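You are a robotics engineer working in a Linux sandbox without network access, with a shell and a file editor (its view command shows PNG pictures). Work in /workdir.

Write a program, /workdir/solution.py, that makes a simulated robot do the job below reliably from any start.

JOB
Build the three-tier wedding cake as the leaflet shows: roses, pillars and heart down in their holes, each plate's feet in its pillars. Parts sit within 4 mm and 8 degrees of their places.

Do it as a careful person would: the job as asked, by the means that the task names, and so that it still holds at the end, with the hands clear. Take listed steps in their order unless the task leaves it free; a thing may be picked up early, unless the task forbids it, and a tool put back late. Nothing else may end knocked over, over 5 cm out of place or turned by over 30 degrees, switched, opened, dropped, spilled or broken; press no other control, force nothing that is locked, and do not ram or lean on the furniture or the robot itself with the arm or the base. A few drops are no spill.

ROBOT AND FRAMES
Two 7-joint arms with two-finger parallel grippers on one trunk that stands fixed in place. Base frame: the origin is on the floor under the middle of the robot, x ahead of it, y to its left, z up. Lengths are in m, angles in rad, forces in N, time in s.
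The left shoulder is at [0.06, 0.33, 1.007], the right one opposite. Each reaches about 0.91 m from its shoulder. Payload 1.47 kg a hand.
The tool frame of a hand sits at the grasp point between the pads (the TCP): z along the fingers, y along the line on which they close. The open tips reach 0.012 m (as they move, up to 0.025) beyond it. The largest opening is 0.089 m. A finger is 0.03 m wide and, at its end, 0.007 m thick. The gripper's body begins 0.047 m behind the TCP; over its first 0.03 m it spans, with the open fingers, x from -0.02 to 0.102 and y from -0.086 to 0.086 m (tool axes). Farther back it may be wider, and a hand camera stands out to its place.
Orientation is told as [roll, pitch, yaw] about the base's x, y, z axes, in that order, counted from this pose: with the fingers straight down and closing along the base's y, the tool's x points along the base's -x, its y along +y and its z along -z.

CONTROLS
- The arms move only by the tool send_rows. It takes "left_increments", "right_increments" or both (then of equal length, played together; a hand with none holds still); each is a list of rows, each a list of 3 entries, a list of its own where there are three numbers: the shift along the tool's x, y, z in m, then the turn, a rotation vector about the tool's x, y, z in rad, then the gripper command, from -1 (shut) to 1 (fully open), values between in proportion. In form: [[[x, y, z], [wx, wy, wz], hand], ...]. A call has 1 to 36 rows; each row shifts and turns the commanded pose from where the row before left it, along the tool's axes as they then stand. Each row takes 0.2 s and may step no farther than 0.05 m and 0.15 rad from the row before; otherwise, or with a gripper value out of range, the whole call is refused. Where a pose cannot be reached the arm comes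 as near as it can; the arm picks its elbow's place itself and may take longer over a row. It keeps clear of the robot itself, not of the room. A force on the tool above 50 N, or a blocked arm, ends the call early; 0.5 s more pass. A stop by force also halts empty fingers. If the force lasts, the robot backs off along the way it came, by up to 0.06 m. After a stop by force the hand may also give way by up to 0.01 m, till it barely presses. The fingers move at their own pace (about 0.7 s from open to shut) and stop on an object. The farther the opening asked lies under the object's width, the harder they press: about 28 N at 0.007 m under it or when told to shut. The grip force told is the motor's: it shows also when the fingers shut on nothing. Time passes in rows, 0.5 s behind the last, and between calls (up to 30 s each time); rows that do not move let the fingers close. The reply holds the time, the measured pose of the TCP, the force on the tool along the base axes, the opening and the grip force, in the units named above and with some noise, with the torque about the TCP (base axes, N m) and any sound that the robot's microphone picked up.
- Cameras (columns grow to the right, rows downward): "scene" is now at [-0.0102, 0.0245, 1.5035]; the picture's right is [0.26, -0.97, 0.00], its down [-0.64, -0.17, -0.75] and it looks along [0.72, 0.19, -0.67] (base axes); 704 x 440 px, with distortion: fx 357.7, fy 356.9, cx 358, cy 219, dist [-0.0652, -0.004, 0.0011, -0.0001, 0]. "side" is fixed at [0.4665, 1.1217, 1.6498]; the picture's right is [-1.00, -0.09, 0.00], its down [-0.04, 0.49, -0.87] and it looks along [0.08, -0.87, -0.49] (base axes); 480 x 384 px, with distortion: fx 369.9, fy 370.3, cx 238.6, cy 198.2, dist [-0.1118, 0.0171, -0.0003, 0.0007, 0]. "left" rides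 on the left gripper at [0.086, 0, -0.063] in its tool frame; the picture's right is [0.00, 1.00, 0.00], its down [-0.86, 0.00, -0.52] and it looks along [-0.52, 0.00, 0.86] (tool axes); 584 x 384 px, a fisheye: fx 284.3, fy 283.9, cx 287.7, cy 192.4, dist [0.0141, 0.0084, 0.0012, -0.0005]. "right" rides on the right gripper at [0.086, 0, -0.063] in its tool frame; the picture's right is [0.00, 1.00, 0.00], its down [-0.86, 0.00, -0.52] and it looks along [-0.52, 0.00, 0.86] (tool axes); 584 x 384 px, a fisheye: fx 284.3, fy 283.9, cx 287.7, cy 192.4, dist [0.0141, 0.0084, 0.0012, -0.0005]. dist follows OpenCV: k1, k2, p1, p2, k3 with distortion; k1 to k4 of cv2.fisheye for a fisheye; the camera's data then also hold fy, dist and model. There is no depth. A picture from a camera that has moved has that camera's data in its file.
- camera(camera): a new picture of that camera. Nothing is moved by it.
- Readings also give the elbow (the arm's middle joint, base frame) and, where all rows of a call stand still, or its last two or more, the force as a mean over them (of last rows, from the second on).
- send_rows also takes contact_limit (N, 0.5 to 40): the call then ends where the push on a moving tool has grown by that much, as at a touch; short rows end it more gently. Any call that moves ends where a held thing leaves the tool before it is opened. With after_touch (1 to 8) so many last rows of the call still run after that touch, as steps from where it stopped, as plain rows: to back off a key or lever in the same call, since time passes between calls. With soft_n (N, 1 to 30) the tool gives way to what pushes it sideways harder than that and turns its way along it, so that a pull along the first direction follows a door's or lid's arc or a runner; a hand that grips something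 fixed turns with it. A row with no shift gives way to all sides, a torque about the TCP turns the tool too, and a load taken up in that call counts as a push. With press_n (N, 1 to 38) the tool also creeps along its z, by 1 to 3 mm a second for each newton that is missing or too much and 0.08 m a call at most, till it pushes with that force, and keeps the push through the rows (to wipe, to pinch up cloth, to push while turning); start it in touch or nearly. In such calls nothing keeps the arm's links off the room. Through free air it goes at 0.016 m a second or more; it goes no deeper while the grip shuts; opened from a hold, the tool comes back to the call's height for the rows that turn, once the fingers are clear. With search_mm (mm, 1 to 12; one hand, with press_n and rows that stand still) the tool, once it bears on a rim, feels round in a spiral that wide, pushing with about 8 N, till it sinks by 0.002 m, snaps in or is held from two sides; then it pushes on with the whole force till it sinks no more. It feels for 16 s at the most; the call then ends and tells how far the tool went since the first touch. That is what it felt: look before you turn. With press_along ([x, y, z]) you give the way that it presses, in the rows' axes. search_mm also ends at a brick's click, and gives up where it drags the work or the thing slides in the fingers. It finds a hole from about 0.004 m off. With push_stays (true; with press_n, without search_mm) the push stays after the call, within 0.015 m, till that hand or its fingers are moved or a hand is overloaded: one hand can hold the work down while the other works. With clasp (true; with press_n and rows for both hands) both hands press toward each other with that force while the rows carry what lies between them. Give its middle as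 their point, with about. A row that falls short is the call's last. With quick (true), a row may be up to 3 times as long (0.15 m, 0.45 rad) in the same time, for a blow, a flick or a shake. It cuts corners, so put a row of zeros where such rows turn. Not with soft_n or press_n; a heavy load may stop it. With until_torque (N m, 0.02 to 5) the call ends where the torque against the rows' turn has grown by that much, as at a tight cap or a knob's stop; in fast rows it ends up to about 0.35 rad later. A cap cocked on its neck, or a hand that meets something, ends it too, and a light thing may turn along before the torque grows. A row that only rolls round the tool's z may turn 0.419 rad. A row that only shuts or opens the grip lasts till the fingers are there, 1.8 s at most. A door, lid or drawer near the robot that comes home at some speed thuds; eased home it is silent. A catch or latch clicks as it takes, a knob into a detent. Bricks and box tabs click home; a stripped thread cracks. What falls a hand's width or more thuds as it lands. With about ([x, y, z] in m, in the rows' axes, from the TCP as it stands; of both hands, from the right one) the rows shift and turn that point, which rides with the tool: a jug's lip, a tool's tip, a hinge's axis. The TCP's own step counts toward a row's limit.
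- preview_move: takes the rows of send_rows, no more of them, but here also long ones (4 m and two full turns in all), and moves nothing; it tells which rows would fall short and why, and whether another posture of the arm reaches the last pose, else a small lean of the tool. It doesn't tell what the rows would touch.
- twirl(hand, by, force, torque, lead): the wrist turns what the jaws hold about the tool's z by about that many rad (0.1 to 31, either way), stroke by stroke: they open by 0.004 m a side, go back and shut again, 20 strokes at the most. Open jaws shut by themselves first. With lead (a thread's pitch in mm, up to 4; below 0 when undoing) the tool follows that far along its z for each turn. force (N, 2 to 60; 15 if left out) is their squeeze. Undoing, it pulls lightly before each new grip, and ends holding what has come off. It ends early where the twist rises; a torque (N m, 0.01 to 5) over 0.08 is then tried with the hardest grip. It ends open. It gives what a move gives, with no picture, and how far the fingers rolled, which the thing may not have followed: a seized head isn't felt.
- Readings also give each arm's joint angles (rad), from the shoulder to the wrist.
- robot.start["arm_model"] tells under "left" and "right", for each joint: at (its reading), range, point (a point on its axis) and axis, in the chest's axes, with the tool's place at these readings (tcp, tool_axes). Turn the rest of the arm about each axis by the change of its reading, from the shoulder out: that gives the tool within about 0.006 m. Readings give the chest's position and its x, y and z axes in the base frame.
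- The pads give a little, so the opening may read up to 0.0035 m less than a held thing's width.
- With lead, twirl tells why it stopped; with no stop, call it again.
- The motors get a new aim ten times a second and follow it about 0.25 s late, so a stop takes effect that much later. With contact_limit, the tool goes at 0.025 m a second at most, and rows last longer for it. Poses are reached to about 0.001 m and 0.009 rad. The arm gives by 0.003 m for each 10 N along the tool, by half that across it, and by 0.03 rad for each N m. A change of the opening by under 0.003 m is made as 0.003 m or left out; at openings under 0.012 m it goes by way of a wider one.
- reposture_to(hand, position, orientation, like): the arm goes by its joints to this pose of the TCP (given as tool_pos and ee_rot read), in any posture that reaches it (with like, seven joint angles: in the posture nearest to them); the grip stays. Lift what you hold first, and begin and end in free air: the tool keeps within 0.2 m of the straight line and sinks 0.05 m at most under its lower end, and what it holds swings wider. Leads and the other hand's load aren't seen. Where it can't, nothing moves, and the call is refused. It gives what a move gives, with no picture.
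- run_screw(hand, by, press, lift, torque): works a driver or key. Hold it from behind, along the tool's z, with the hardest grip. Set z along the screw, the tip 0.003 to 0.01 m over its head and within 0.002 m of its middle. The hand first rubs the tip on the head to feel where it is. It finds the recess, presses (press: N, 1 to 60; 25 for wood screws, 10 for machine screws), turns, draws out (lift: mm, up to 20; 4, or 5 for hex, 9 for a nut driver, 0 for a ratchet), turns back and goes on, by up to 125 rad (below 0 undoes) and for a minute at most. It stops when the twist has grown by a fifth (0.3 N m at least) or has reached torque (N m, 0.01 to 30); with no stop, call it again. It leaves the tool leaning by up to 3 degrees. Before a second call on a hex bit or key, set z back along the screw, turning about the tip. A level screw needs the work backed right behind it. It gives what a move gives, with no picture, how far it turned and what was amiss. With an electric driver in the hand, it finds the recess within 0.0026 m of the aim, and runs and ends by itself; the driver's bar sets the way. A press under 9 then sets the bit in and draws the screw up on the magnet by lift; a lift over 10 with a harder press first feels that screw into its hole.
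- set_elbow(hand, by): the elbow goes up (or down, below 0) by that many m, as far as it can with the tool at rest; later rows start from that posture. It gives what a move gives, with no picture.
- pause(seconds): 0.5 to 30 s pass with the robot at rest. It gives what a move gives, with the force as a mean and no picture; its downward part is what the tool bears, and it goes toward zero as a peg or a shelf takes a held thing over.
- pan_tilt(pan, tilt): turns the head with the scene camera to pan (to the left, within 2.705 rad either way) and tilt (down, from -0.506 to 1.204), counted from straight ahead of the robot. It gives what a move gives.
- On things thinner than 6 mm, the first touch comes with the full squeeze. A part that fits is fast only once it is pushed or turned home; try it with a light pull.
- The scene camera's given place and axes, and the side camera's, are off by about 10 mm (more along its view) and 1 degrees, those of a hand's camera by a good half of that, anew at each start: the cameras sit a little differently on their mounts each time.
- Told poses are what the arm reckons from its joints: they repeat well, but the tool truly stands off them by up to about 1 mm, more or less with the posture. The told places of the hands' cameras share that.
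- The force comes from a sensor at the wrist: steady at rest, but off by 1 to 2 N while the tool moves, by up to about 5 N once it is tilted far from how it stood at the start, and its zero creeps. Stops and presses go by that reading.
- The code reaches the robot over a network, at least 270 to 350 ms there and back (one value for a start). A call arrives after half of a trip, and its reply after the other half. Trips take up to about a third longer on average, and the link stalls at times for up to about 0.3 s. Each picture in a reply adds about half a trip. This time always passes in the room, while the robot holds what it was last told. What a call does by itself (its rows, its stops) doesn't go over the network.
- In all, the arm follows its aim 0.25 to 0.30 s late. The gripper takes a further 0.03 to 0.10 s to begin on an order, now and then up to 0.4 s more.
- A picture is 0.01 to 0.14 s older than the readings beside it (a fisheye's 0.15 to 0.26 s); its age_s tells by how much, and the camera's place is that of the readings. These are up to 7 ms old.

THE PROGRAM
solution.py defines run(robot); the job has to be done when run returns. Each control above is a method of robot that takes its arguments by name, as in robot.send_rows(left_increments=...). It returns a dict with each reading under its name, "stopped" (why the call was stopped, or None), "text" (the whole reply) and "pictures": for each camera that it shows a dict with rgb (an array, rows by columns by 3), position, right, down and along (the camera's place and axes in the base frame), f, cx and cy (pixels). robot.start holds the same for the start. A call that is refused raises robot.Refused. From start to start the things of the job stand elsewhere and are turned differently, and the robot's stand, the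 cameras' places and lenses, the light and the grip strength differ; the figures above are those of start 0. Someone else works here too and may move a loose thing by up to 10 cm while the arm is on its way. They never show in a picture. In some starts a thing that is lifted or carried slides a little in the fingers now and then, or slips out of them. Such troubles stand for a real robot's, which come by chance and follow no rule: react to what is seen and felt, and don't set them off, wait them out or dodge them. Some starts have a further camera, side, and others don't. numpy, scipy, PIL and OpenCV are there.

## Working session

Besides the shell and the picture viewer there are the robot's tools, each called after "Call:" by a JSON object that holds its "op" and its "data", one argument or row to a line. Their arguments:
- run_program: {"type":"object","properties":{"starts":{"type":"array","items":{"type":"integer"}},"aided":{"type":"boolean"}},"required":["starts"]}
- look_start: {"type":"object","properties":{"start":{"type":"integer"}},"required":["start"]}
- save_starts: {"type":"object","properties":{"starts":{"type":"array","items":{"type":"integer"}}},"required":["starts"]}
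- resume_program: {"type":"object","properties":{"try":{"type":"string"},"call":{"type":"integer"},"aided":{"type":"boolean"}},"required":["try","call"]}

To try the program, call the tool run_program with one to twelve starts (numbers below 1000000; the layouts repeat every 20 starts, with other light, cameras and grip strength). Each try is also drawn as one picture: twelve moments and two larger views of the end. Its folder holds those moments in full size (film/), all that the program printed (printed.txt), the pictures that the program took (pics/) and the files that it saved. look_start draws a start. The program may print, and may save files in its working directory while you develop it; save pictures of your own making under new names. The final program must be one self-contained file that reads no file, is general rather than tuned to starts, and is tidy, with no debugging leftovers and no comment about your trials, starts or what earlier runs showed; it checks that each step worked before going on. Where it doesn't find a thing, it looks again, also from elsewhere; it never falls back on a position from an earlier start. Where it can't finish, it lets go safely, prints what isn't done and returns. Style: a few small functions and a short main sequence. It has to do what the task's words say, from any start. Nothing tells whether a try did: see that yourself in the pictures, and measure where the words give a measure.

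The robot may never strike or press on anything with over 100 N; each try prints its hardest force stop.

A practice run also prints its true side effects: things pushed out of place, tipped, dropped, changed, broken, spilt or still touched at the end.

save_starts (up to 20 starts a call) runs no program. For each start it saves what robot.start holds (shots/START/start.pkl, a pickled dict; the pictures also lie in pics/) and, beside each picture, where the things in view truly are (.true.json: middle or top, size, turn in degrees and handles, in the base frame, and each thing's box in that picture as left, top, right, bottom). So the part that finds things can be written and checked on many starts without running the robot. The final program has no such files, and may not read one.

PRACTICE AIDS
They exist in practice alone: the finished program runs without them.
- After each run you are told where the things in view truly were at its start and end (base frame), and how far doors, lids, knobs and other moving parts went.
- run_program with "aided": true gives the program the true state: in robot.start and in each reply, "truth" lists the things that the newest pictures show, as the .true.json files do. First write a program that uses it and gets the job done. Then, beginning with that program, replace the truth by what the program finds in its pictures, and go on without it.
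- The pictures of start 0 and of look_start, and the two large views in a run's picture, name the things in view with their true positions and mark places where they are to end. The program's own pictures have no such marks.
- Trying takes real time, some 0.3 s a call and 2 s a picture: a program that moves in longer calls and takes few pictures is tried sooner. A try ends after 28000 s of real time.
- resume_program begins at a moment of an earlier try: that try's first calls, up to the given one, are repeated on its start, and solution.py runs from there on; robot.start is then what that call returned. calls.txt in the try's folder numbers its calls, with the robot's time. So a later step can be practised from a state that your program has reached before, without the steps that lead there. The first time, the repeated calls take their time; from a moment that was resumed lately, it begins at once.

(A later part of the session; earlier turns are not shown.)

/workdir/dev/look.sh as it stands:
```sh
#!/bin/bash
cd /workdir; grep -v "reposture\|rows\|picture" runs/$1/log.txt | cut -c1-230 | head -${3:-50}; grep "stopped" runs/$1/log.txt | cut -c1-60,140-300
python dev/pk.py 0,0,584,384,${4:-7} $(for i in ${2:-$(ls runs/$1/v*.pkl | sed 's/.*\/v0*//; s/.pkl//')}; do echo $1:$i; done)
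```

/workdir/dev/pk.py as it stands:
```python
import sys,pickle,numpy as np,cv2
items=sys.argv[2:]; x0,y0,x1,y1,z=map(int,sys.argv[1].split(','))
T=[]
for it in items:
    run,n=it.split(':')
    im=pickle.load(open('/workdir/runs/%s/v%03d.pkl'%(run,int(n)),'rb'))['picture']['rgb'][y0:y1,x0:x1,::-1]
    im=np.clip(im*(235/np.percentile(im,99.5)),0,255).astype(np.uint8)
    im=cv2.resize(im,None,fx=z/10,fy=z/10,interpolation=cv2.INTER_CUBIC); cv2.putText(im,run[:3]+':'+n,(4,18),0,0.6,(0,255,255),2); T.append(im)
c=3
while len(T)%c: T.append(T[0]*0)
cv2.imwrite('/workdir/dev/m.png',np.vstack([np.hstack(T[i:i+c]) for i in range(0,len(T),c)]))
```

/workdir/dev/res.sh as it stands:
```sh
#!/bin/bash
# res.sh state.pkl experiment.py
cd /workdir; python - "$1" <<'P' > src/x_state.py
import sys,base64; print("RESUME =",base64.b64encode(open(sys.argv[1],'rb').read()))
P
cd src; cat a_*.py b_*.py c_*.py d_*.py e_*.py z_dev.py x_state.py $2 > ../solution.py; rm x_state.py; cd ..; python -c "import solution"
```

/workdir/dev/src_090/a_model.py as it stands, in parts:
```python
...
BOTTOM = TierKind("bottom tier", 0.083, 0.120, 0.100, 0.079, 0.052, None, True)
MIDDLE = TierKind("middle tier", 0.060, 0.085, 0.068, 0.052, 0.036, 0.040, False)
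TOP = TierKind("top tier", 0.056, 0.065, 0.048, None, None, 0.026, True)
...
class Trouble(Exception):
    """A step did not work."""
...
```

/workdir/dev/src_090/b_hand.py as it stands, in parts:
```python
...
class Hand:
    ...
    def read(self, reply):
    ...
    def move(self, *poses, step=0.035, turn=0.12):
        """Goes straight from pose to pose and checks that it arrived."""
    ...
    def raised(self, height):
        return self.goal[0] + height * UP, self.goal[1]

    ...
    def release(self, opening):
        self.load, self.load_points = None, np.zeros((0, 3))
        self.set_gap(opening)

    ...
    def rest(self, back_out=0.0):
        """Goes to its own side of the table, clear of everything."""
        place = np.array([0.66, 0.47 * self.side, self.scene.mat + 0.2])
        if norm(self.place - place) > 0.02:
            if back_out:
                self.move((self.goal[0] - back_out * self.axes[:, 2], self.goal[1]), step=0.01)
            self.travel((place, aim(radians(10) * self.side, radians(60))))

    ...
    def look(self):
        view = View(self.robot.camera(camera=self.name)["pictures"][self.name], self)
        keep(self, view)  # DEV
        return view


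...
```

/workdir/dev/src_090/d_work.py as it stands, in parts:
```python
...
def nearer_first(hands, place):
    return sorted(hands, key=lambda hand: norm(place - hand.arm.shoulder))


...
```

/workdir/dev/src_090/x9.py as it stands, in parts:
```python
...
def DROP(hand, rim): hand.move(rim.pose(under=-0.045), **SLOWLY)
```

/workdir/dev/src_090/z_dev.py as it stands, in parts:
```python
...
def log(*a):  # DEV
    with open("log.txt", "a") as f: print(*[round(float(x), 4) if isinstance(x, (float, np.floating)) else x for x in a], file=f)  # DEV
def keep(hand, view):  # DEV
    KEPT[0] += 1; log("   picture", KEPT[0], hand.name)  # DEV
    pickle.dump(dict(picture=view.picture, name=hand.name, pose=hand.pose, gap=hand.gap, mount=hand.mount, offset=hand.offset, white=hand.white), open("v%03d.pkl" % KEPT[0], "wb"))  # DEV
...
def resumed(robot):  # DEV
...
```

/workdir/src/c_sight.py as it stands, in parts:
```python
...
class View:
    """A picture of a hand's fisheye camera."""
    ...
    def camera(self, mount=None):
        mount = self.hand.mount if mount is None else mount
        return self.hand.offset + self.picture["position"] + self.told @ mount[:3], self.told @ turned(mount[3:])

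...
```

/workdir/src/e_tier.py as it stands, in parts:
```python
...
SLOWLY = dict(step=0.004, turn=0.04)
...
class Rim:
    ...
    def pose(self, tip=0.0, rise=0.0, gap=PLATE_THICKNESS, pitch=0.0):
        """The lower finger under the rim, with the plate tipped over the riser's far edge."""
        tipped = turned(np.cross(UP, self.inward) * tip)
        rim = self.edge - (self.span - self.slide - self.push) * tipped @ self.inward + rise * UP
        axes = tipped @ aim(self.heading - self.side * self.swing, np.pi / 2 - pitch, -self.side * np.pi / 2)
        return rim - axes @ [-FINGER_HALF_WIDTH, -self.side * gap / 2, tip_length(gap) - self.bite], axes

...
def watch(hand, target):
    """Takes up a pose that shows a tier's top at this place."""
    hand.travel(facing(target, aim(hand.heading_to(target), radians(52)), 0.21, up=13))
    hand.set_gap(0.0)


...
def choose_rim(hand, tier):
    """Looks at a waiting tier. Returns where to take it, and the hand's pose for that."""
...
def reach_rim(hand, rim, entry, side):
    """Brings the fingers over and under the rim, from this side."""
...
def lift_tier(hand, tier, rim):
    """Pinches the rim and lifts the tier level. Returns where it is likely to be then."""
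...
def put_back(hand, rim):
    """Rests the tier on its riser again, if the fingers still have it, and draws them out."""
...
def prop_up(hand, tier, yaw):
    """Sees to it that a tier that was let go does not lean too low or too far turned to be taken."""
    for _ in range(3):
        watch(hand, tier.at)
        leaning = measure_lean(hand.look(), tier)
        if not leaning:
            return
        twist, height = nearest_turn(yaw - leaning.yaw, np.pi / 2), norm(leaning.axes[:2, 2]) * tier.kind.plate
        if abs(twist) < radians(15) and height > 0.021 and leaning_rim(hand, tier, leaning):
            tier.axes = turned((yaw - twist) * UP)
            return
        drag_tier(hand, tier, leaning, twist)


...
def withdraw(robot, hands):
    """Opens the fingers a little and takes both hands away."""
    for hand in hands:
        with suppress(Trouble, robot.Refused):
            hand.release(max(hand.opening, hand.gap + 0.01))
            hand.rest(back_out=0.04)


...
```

```bash
cd /workdir && dev/look.sh 093_start186240 "" 70 6
```

```text
=== tier middle tier
   TRUTH {'centre': [0.908, 0.345, 0.778], 'yaw': -60.0, 'tilt': 15, 'foot_top_z': [0.719, 0.837]}
lean 1.0026 -0.0026 [0.9072 0.3441 0.8153] [12. 15.]
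measured middle tier [0.9164 0.3482 0.8105] [-0.5922 15.3748 30.4108] 8 0.1342
leaning [0.9164 0.3482 0.8105] [15.2049 17.5018 31.0499] [([-0.0, 22.0], 0.016, 2.2), ([10.0, 16.0], 0.016, 2.7), ([5.0, 22.0], 0.016, 4.5)]
drag [  0.      31.2176 -31.2176]
   TRUTH {'centre': [0.908, 0.345, 0.778], 'yaw': -60.0, 'tilt': 15, 'foot_top_z': [0.719, 0.837]}
   TRUTH {'centre': [0.911, 0.347, 0.783], 'yaw': -60.0, 'tilt': 19, 'foot_top_z': [0.719, 0.846]}
   TRUTH {'centre': [0.913, 0.338, 0.801], 'yaw': -62.0, 'tilt': 25, 'foot_top_z': [0.721, 0.881]}
   TRUTH {'centre': [0.858, 0.272, 0.798], 'yaw': -92.0, 'tilt': 25, 'foot_top_z': [0.719, 0.878]}
   TRUTH {'centre': [0.865, 0.269, 0.784], 'yaw': -92.0, 'tilt': 14, 'foot_top_z': [0.722, 0.846]}
lean 1.1831 0.0362 [0.8707 0.2629 0.8172] [ 13.5 -51. ]
measured middle tier [0.8707 0.2637 0.8167] [ 9.9774  9.8486 -1.2048] 8 0.1326
leaning [0.8707 0.2637 0.8167] [ 14.0191 -45.9776  -0.3446] [([-30.0, 10.0], 0.016, 4.2), ([-35.0, 10.0], 0.016, 5.2), ([-30.0, 16.0], 0.016, 4.8)]
drag [30.     29.8231  0.1769]
   TRUTH {'centre': [0.865, 0.269, 0.784], 'yaw': -92.0, 'tilt': 14, 'foot_top_z': [0.722, 0.846]}
   TRUTH {'centre': [0.869, 0.269, 0.788], 'yaw': -91.0, 'tilt': 19, 'foot_top_z': [0.72, 0.856]}
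   TRUTH {'centre': [0.868, 0.265, 0.796], 'yaw': -93.0, 'tilt': 23, 'foot_top_z': [0.718, 0.874]}
   TRUTH {'centre': [0.857, 0.273, 0.796], 'yaw': -93.0, 'tilt': 24, 'foot_top_z': [0.718, 0.874]}
   TRUTH {'centre': [0.85, 0.275, 0.787], 'yaw': -93.0, 'tilt': 16, 'foot_top_z': [0.723, 0.851]}
lean 1.1001 0.0342 [0.8542 0.2678 0.8201] [ 16. -60.]
measured middle tier [0.8545 0.2673 0.8194] [14.2733  7.5541 -1.7303] 8 0.0934
leaning [0.8545 0.2673 0.8194] [ 16.1484 -62.981   -0.7796] [([-32.0, 4.0], 0.016, 7.1), ([-32.0, 10.0], 0.016, 5.7), ([-38.0, 4.0], 0.016, 8.5)]
   TRUTH {'centre': [0.85, 0.275, 0.787], 'yaw': -93.0, 'tilt': 16, 'foot_top_z': [0.723, 0.851]}
sockets 0.8364 [-0.3  0.3 66. ]
   TRUTH {'centre': [0.85, 0.275, 0.787], 'yaw': -93.0, 'tilt': 16, 'foot_top_z': [0.723, 0.851]}
lean 1.1037 0.0601 [0.8542 0.2678 0.8201] [ 16. -60.]
measured middle tier [0.8545 0.2673 0.8194] [14.2771  7.5735 -1.7042] 8 0.0766
leaning [0.8545 0.2673 0.8194] [ 16.1609 -62.9134  -0.751 ] [([-32.0, 4.0], 0.016, 7.2), ([-32.0, 10.0], 0.016, 5.7), ([-38.0, 4.0], 0.016, 8.6)]
   TRUTH {'centre': [0.85, 0.275, 0.787], 'yaw': -93.0, 'tilt': 16, 'foot_top_z': [0.723, 0.851]}
   TRUTH {'centre': [0.831, 0.274, 0.788], 'yaw': -90.0, 'tilt': 17, 'foot_top_z': [0.727, 0.849]}
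   TRUTH {'centre': [0.834, 0.258, 0.785], 'yaw': -91.0, 'tilt': 15, 'foot_top_z': [0.725, 0.844]}
   TRUTH {'centre': [0.778, 0.056, 0.958], 'yaw': -96.0, 'tilt': 1, 'foot_top_z': [0.923, 0.993]}
   TRUTH {'centre': [0.778, 0.056, 0.958], 'yaw': -96.0, 'tilt': 1, 'foot_top_z': [0.923, 0.993]}
measured middle tier [0.7785 0.0561 0.9919] [ 1.1422  0.2627 -6.0325] 8 0.1939
  held [-70.4  56.   69.8]
   TRUTH {'centre': [0.777, 0.056, 0.926], 'yaw': -90.0, 'tilt': 0, 'foot_top_z': [0.893, 0.96]}
measured middle tier [0.7773 0.0569 0.9611] [-0.1887 -0.2735 -0.172 ] 8 0.1053
  held [-70.8  56.8  70.6]
tier down -0.8805
   TRUTH {'centre': [0.777, 0.056, 0.913], 'yaw': -90.0, 'tilt': 0, 'foot_top_z': [0.88, 0.946]}
measured middle tier [0.7777 0.057  0.9472] [-0.0234  0.1203 -0.2248] 8 0.0845
tier error [ 0.1154 -0.0419 -0.9358]
   TRUTH {'centre': [0.777, 0.056, 0.913], 'yaw': -90.0, 'tilt': 0, 'foot_top_z': [0.88, 0.946]}
measured middle tier [0.7778 0.057  0.9472] [ 0.028   0.07   -0.2523] 8 0.0669
CHECKPOINT middle tier 580.2
```

View /workdir/dev/m.png

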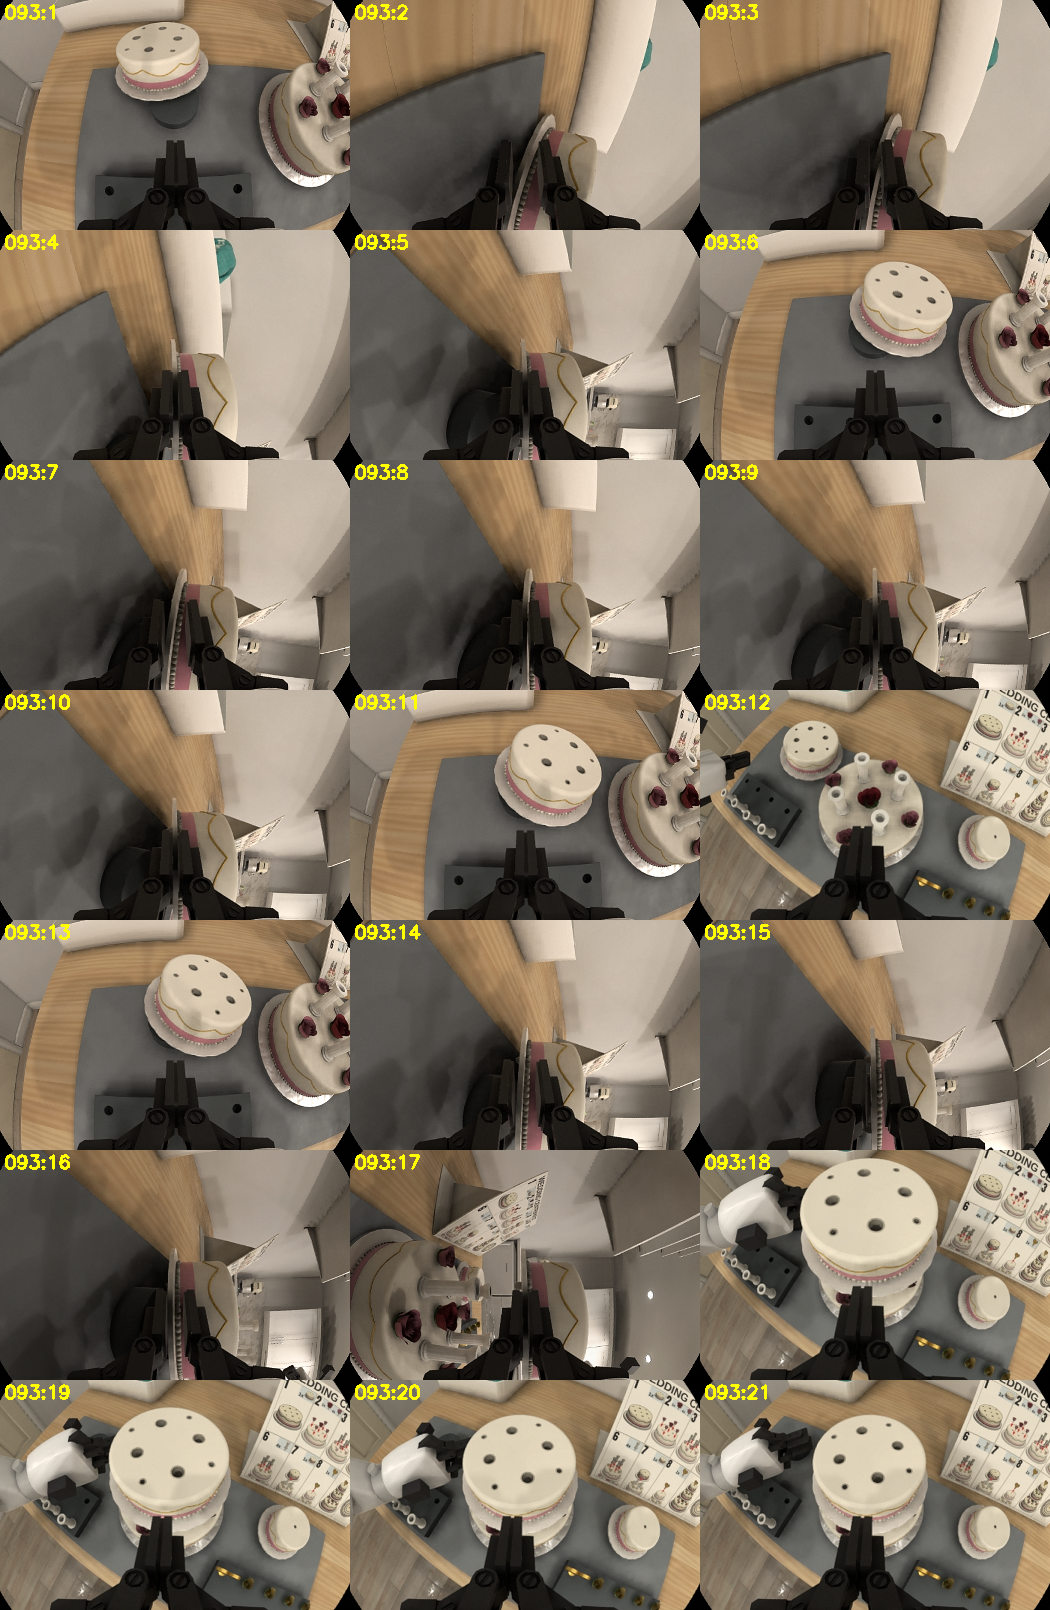

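```bash
cd /workdir && grep -n "CHECKPOINT long" runs/088_start186240/log.txt | head -1; sed -n 218,232p runs/088_start186240/calls.txt | tr '\n' ';'; echo; sed -n 372,392p runs/068_start264805/calls.txt | tr '\n' ';'; echo; grep -n "CHECKPOINT" runs/088_start58321/log.txt; cat > src/x25.py <<'E'
SEED = 1
def spy(self):
    reply = self.robot.camera(camera=self.name); view = View(reply["pictures"][self.name], self); keep(self, view)
    return view
def run(robot):
    hands = resumed(robot); scene = hands[0].scene; rng = np.random.default_rng(SEED)
    kind = TOP if scene.tiers[MIDDLE].placed else MIDDLE; tier = scene.tiers[kind]; yaw = scene.tiers[BOTTOM].yaw
    for h in hands: h.opening = h.gap; h.rest()
    hand = nearer_first(hands, tier.at)[0]; drops = fails = 0
    while fails < 2:
        try:
            if tier.handled: prop_up(hand, tier, yaw)
            watch(hand, tier.at); rim, entry = choose_rim(hand, tier); reach_rim(hand, rim, entry, entry[1][:, 0])
            try:
                lifted = lift_tier(hand, tier, rim); fails = 0
                print("held after", drops, "drops; gap", hand.gap)
                if drops == 5: put_back(hand, rim); break
                low = rng.uniform(0.012, 0.06); shift = rng.uniform(-0.012, 0.012, 3) * [1, 1, 0]; opening = rng.choice([0.007, 0.009, 0.014])
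                place, axes = rim.pose(rise=low); hand.move((place + shift, axes), **SLOWLY)
                log("#### DROP", drops, low, shift, opening); drops += 1
                hand.release(opening); hand.move(hand.raised(0.03), step=0.01)
                if hand.gap > opening + 0.001: hand.release(0.02)
                hand.release(0.03); hand.look()
                raise Trouble("practice drop")
            except Trouble:
                put_back(hand, rim); raise
        except (Trouble, robot.Refused) as trouble:
            log("TROUBLE", trouble)
            if "practice" not in str(trouble): fails += 1; print("Trouble:", trouble)
        finally:
            withdraw(robot, hands)
E
sed -i 's/    for _ in range(3):\n        watch/X/' src/e_tier.py; python - <<'E'
s=open('/workdir/src/e_tier.py').read()
s=s.replace("    for _ in range(3):\n        watch(hand, tier.at)","    for _ in range(4):\n        watch(hand, tier.at)")
open('/workdir/src/e_tier.py','w').write(s)
E
```

```text
316:CHECKPOINT long pillar 359.0
218 359.0 s send_rows;219 359.3 s camera;220 360.9 s send_rows;221 363.4 s reposture_to;222 364.6 s send_rows;223 366.0 s send_rows;224 368.2 s reposture_to;225 369.3 s send_rows;226 370.7 s send_rows;227 371.0 s camera;228 371.5 s camera;229 373.1 s send_rows;230 374.2 s send_rows;231 376.0 s reposture_to;232 377.7 s reposture_to;
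372 684.1 s reposture_to;373 685.1 s send_rows;374 685.5 s camera;375 687.9 s send_rows;376 692.6 s send_rows;377 693.8 s send_rows;378 696.1 s send_rows;379 696.4 s camera;380 698.3 s reposture_to;381 699.4 s send_rows;382 700.9 s send_rows;383 702.2 s send_rows;384 704.3 s reposture_to;385 705.3 s send_rows;386 706.8 s send_rows;387 707.1 s camera;388 707.6 s camera;389 709.1 s send_rows;390 711.7 s reposture_to;391 714.1 s reposture_to;392 715.1 s send_rows;
214:CHECKPOINT pink rose 241.9
313:CHECKPOINT long pillar 365.2
409:CHECKPOINT pink rose 493.1
410:CHECKPOINT long pillar 493.1
466:CHECKPOINT middle tier 563.9
572:CHECKPOINT yellow rose 706.2
677:CHECKPOINT short pillar 841.1
762:CHECKPOINT pink rose 955.3
763:CHECKPOINT long pillar 955.3
764:CHECKPOINT yellow rose 955.3
765:CHECKPOINT short pillar 955.3
819:CHECKPOINT top tier 1021.9
854:CHECKPOINT heart 1062.7
```

```bash
cd /workdir && grep -n " 841\.\| 840\." runs/088_start58321/calls.txt; dev/res.sh runs/088_start186240/state_long_pillar.pkl x25.py
```

```text
486:486 841.1 s send_rows
487:487 841.4 s camera
```

Call:
{"op": "resume_program", "data": {
  "try": "088_start186240",
  "call": 220
}}

```text
start 186240: the program ran to its end; ended at 644 s after 166 calls; force stops 0; side effects: none; picture: runs/094_start186240/film.png
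truly, at the start (base frame, m): bottom cake tier middle [0.777, 0.056, 0.779], turned -90.0 degrees; pink sugar rose middle [0.626, -0.348, 0.762], turned -90.0 degrees; pink sugar rose middle [0.626, -0.288, 0.762], turned -90.0 degrees; pink sugar rose middle [0.626, -0.228, 0.762], turned -90.0 degrees; pink sugar rose middle [0.627, -0.168, 0.762], turned -90.0 degrees; large red sugar rose middle [0.627, -0.108, 0.765], turned -90.0 degrees; long pillar middle [0.683, 0.232, 0.783], turned -90.0 degrees; long pillar middle [0.683, 0.294, 0.783], turned -90.0 degrees; long pillar middle [0.683, 0.356, 0.783], turned -90.0 degrees; long pillar middle [0.683, 0.418, 0.783], turned -90.0 degrees; middle cake tier middle [0.823, 0.321, 0.79], turned -90.0 degrees; small yellow sugar rose middle [0.696, -0.348, 0.76], turned -90.0 degrees; small yellow sugar rose middle [0.696, -0.288, 0.76], turned -90.0 degrees; small yellow sugar rose middle [0.696, -0.228, 0.76], turned -90.0 degrees; small yellow sugar rose middle [0.697, -0.168, 0.76], turned -90.0 degrees; short pillar middle [0.618, 0.232, 0.773], turned -90.0 degrees
truly, at the end (base frame, m): bottom cake tier middle [0.777, 0.056, 0.779], turned -90.0 degrees; pink sugar rose middle [0.699, 0.057, 0.822], turned -90.0 degrees; pink sugar rose middle [0.778, -0.022, 0.822], turned -91.0 degrees; pink sugar rose middle [0.778, 0.136, 0.822], turned -93.0 degrees; pink sugar rose middle [0.857, 0.056, 0.822], turned -93.0 degrees; large red sugar rose middle [0.778, 0.057, 0.825], turned -90.0 degrees; long pillar middle [0.814, 0.019, 0.843], turned -114.0 degrees; long pillar middle [0.815, 0.093, 0.843], turned -90.0 degrees; long pillar middle [0.74, 0.019, 0.843], turned -90.0 degrees; long pillar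 middle [0.741, 0.093, 0.843], turned -91.0 degrees; middle cake tier middle [0.828, 0.249, 0.783], turned -91.0 degrees; small yellow sugar rose middle [0.696, -0.348, 0.76], turned -90.0 degrees; small yellow sugar rose middle [0.696, -0.288, 0.76], turned -90.0 degrees; small yellow sugar rose middle [0.696, -0.228, 0.76], turned -90.0 degrees; small yellow sugar rose middle [0.697, -0.168, 0.76], turned -90.0 degrees; short pillar middle [0.618, 0.232, 0.773], turned -90.0 degrees
held after 0 drops; gap 0.0044
Trouble: the left arm did not arrive (out of reach)
held after 1 drops; gap 0.004
Trouble: the left arm did not arrive (out of reach)
Trouble: the left arm did not arrive (out of reach)
```

```bash
cd /workdir && cat > dev/drops.sh <<'E'
#!/bin/bash
cd /workdir; grep "####\|^lean \|^leaning\|^drag\|TROUBLE\|NOTE\|picture" runs/$1/log.txt | awk '/picture/{p=$2;next} {print p": "$0}' | sed 's/), (\[.*//' | cut -c1-170; grep "stopped" runs/$1/log.txt | cut -c1-50,130-300
E
chmod +x dev/drops.sh; dev/drops.sh 094_start186240
```

```text
4: #### DROP 0 0.0366 [ 0.0108 -0.0085  0.    ] 0.007
5: TROUBLE practice drop
6: lean 1.1561 0.0592 [0.8502 0.2388 0.8153] [ 12. -72.]
6: leaning [0.8518 0.2375 0.8147] [ 12.09   -64.9336   9.1081] [([-50.0, 16.0], 0.016, -1.9
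6: drag [50.     55.     -9.2759]
10: TROUBLE the left arm did not arrive (out of reach)
11: lean 1.1761 -0.0143 [0.8351 0.2469 0.8171] [ 13.5 -81. ]
11: leaning [0.8385 0.2484 0.817 ] [ 14.2583 -64.9282  -2.1651] [([-30.0, 4.0], 0.012, -0.4
11: drag [30.     28.0027  1.9973]
16: lean 1.1691 0.0192 [0.8515 0.2662 0.8201] [ 16. -63.]
16: leaning [0.8513 0.2661 0.8197] [ 16.2873 -62.9158  -2.1452] [([-32.0, 4.0], 0.016, 5.6
17: lean 1.0841 0.0604 [0.8515 0.2662 0.8201] [ 16. -63.]
17: leaning [0.8514 0.2661 0.8195] [ 16.2226 -63.0747  -2.1609] [([-32.0, 4.0], 0.016, 5.6
20: #### DROP 1 0.0323 [ 0.0079 -0.0022  0.    ] 0.007
21: TROUBLE practice drop
22: lean 1.158 -0.0034 [0.8274 0.2427 0.8165] [ 13. -87.]
22: leaning [0.8298 0.2419 0.8161] [ 13.2167 -81.2179  -0.2233] [([-35.0, 10.0], 0.016, -3.3
22: drag [35.     34.9445  0.0555]
22: TROUBLE the left arm did not arrive (out of reach)
23: lean 1.1531 0.0009 [0.8274 0.2427 0.8165] [ 13. -87.]
23: leaning [0.8298 0.242  0.8157] [ 13.2534 -81.4473  -0.1995] [([-35.0, 10.0], 0.016, -3.7
23: drag [35.     34.9682  0.0318]
23: TROUBLE the left arm did not arrive (out of reach)
```

```bash
cd /workdir && L=runs/094_start186240/log.txt; grep -n -B7 "TROUBLE the left" $L | cut -c1-190; echo; sed -n 1,40p $L | grep rows | cut -c1-170 | tail -14
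```

```text
62-   picture 8 left
63-left rows 8 at [0.8727 0.3381 0.8103] err [-0.1507 -0.1339  0.4548] q [-0.45  1.36  0.62  0.86  0.84  0.72 -0.49] F [-0.5  0.8 -1.9] gap 0.004 t 457.4 G 26.5 
64-   picture 9 left
65-left rows 12 at [0.865  0.3631 0.8099] err [ 0.0766  0.9428 -0.0741] q [-0.44  1.44  0.58  0.66  0.76  0.92 -0.43] F [-0.1  1.7 -1.3] gap 0.004 t 461.1 G 26.3 
66-   picture 10 left
67-left rows 1 at [0.8651 0.3622 0.8084] err [ 0.1383 -0.4286 -1.537 ] q [-0.44  1.45  0.58  0.66  0.76  0.92 -0.43] F [-0.4  2.  -0.7] gap 0.0399 t 463.5 G 0.0 
68-left rows 5 at [0.8723 0.3691 0.8109] err [-15.1559  -7.7945  -3.4523] q [-0.37  1.59  0.6   0.37  0.69  1.02 -0.33] F [-0.8  1.4 -0.3] gap 0.0399 t 465.1 G 0.1 
69:TROUBLE the left arm did not arrive (out of reach)
--
164-left rows 1 at [0.7033 0.323  0.8913] err [ 0.1224  0.0803 -0.2649] q [ 0.    0.44  0.01  2.21  0.   -0.42 -0.01] F [0.2 1.6 0.3] gap 0.016 t 595.6 G 0.1 
165-left rows 2 at [0.6427 0.3235 0.9184] err [-0.4818 -0.1304  0.0362] q [ 0.    0.23  0.01  2.44  0.   -0.44 -0.01] F [0.5 1.5 0.2] gap 0.016 t 597.3 G 0.2 
166-left reposture [0.7084 0.3678 0.9186] err [0.4774 0.0782 0.2362] q [-1.14  0.77  1.16  2.15  0.24 -0.21 -0.29] dq 0.1 gap 0.016 t 599.6 
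167-left reposture [0.7728 0.4112 0.9183] err [ 0.1366 -0.6133 -0.0638] q [-1.14  1.12  1.25  1.76  0.75  0.11 -0.55] dq 0.01 gap 0.016 t 601.1 
168-left rows 2 at [0.8229 0.3789 0.8883] err [-0.2426 -0.481  -0.0638] q [-0.93  1.22  1.17  1.54  0.71  0.1  -0.53] F [ 0.4  1.6 -0.4] gap 0.016 t 602.5 G 0.0 
169-left rows 7 at [0.8228 0.3798 0.7887] err [-0.3426  0.419   0.3362] q [-0.9   1.47  1.19  1.45  0.64  0.08 -0.69] F [0.  1.7 0.1] gap 0.016 t 604.7 G 0.0 
170-left rows 10 at [0.8236 0.3663 0.789 ] err [-1.3524 13.8582  0.6362] q [-0.89  1.48  1.21  1.47  0.64  0.02 -0.7 ] F [-4.1 13.2  1.7] gap 0.0164 t 607.5 G 1.6 
171:TROUBLE the left arm did not arrive (out of reach)
--
185-left rows 1 at [0.7028 0.3227 0.8919] err [-0.1776 -0.0697  0.0351] q [-0.02  0.44  0.04  2.21  0.01 -0.41 -0.02] F [ 0.7  1.4 -0.1] gap 0.016 t 624.7 G 0.1 
186-left rows 2 at [0.643  0.3236 0.9172] err [ 0.0171  0.0353 -0.7988] q [-0.04  0.23  0.04  2.44  0.   -0.44 -0.01] F [0.4 1.3 0. ] gap 0.016 t 626.3 G 0.1 
187-left reposture [0.708  0.3666 0.9175] err [ 0.1867 -1.1417 -0.4988] q [-1.13  0.77  1.16  2.15  0.25 -0.22 -0.3 ] dq 0.09 gap 0.016 t 629.5 
188-left reposture [0.7728 0.4117 0.9178] err [ 0.1563 -0.2187 -0.1988] q [-1.14  1.12  1.25  1.75  0.75  0.11 -0.56] dq 0.0 gap 0.016 t 631.1 
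189-left rows 2 at [0.8222 0.3808 0.8882] err [-0.9346  1.2954  0.2012] q [-0.93  1.22  1.17  1.54  0.71  0.1  -0.54] F [ 0.2  1.7 -0.4] gap 0.016 t 633.2 G 0.1 
190-left rows 7 at [0.8233 0.3794 0.788 ] err [ 0.1654 -0.1046  0.0012] q [-0.9   1.47  1.18  1.44  0.65  0.08 -0.7 ] F [ 0.3  1.7 -0.3] gap 0.016 t 635.5 G 0.1 
191-left rows 9 at [0.8244 0.3662 0.7889] err [-0.5445 13.6347  0.9012] q [-0.88  1.49  1.21  1.46  0.65  0.01 -0.71] F [-4.3 13.2  2.6] gap 0.0164 t 638.2 G 1.4 
192:TROUBLE the left arm did not arrive (out of reach)

left rows 12 at [0.8331 0.3588 0.7905] err [-0.012  -1.0134  0.4809] q [-0.78  1.41  1.01  1.27  0.82  0.41 -0.8 ] F [ 0.4  2.  -0.7] gap 0.012 t 400.7 G 0.1 
left rows 1 at [0.833  0.3613 0.7887] err [ 0.0764  0.285  -0.167 ] q [-0.8   1.46  1.03  1.24  0.81  0.47 -0.84] F [ 0.2  1.1 -0.6] gap 0.004 t 402.7 G 26.5 
left rows 4 at [0.833  0.3636 0.7973] err [ 0.2329 -0.1702 -0.2532] q [-0.82  1.5   1.07  1.21  0.84  0.54 -0.82] F [ 0.   1.5 -3.8] gap 0.004 t 404.5 G 26.2 
left rows 5 at [0.8323 0.3653 0.8158] err [-0.4038  0.414  -0.1616] q [-0.85  1.54  1.11  1.2   0.88  0.61 -0.77] F [ 0.3  1.6 -3.8] gap 0.0044 t 406.5 G 26.4 
left rows 5 at [0.8433 0.3565 0.8019] err [-0.2149  0.1541 -0.629 ] q [-0.79  1.58  1.1   1.11  0.87  0.63 -0.76] F [ 0.4  1.9 -4. ] gap 0.0044 t 408.3 G 25.9 
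left rows 1 at [0.8436 0.3567 0.802 ] err [ 0.1925  0.2771 -0.2145] q [-0.78  1.58  1.1   1.11  0.87  0.63 -0.76] F [ 0.1  1.4 -2.3] gap 0.0063 t 409.8 G 0.7 
left rows 4 at [0.8438 0.3562 0.8326] err [ 0.3925 -0.2229  0.3855] q [-0.81  1.52  1.12  1.18  0.89  0.6  -0.74] F [ 0.   1.4 -1. ] gap 0.0063 t 411.4 G 0.1 
left rows 1 at [0.8436 0.3564 0.8326] err [-0.0037  0.0885  0.1927] q [-0.81  1.52  1.12  1.18  0.89  0.6  -0.74] F [-0.3  1.6 -1. ] gap 0.0304 t 412.9 G 0.1 
left rows 1 at [0.8436 0.3564 0.8326] err [-0.0037  0.0885  0.1927] q [-0.81  1.52  1.12  1.18  0.89  0.6  -0.74] F [-0.4  1.6 -1. ] gap 0.0 t 414.5 G 20.5 
left rows 1 at [0.8436 0.3564 0.8326] err [-0.0037  0.0885  0.1927] q [-0.81  1.52  1.12  1.18  0.89  0.6  -0.74] F [ 0.   1.8 -1.2] gap 0.012 t 415.7 G 0.1 
left rows 5 at [0.8622 0.3759 0.8325] err [-0.1341  0.1419  0.1063] q [-0.73  1.55  1.08  0.99  0.84  0.69 -0.65] F [-0.3  1.8 -0.8] gap 0.012 t 417.6 G 0.1 
left rows 7 at [0.8621 0.3757 0.9322] err [-0.1671 -0.1291 -0.2469] q [-0.8   1.35  1.1   1.14  0.88  0.62 -0.55] F [-0.1  2.1 -1. ] gap 0.012 t 419.8 G 0.0 
left rows 1 at [0.8622 0.3761 0.9328] err [0.0165 0.3355 0.4766] q [-0.8   1.35  1.1   1.14  0.88  0.62 -0.55] F [-0.1  2.  -1.2] gap 0.0221 t 421.0 G 0.0 
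left rows 5 at [0.8332 0.4032 0.9326] err [-0.1618 -0.3005  0.1247] q [-0.93  1.31  1.12  1.28  0.9   0.63 -0.59] F [ 0.3  1.8 -1. ] gap 0.0221 t 423.0 G 0.0 
```

```bash
cd /workdir && ls && wc -l src/*.py && md5sum solution.py dev/final_e.py && cat mk.sh && ls runs | tail -8
```

```text
dev
log.txt
mk.sh
pics
runs
shots
solution.py
src
start0
   156 src/a_model.py
   252 src/b_hand.py
   328 src/c_sight.py
   297 src/d_work.py
   402 src/e_tier.py
    67 src/x1.py
    11 src/x10.py
    17 src/x11.py
    15 src/x12.py
    18 src/x13.py
    21 src/x14.py
    20 src/x15.py
    12 src/x16.py
    14 src/x17.py
     1 src/x18.py
     6 src/x19.py
    45 src/x2.py
    36 src/x20.py
     6 src/x21.py
     7 src/x22.py
     5 src/x23.py
    20 src/x24.py
    31 src/x25.py
    85 src/x3.py
    85 src/x4.py
    13 src/x5.py
    12 src/x6.py
    23 src/x7.py
    16 src/x8.py
    27 src/x9.py
    40 src/z_dev.py
  2088 total
9719d0b3a3393c3b5df5963021525822  solution.py
1f7623bf29db183d1cc75d8d86e2faa2  dev/final_e.py
#!/bin/bash
# mk.sh [final|extra.py]
cd /workdir/src
if [ "$1" = final ]; then cat [a-y]_*.py | grep -v '# DEV$' > ../solution.py; else cat [a-z]_*.py $1 > ../solution.py; fi
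cd ..; python -c "import solution"; wc -l solution.py
090_start715288
090_start83547
090_start904143
090_start97372
091_start264805
092_start264805
093_start186240
094_start186240
```

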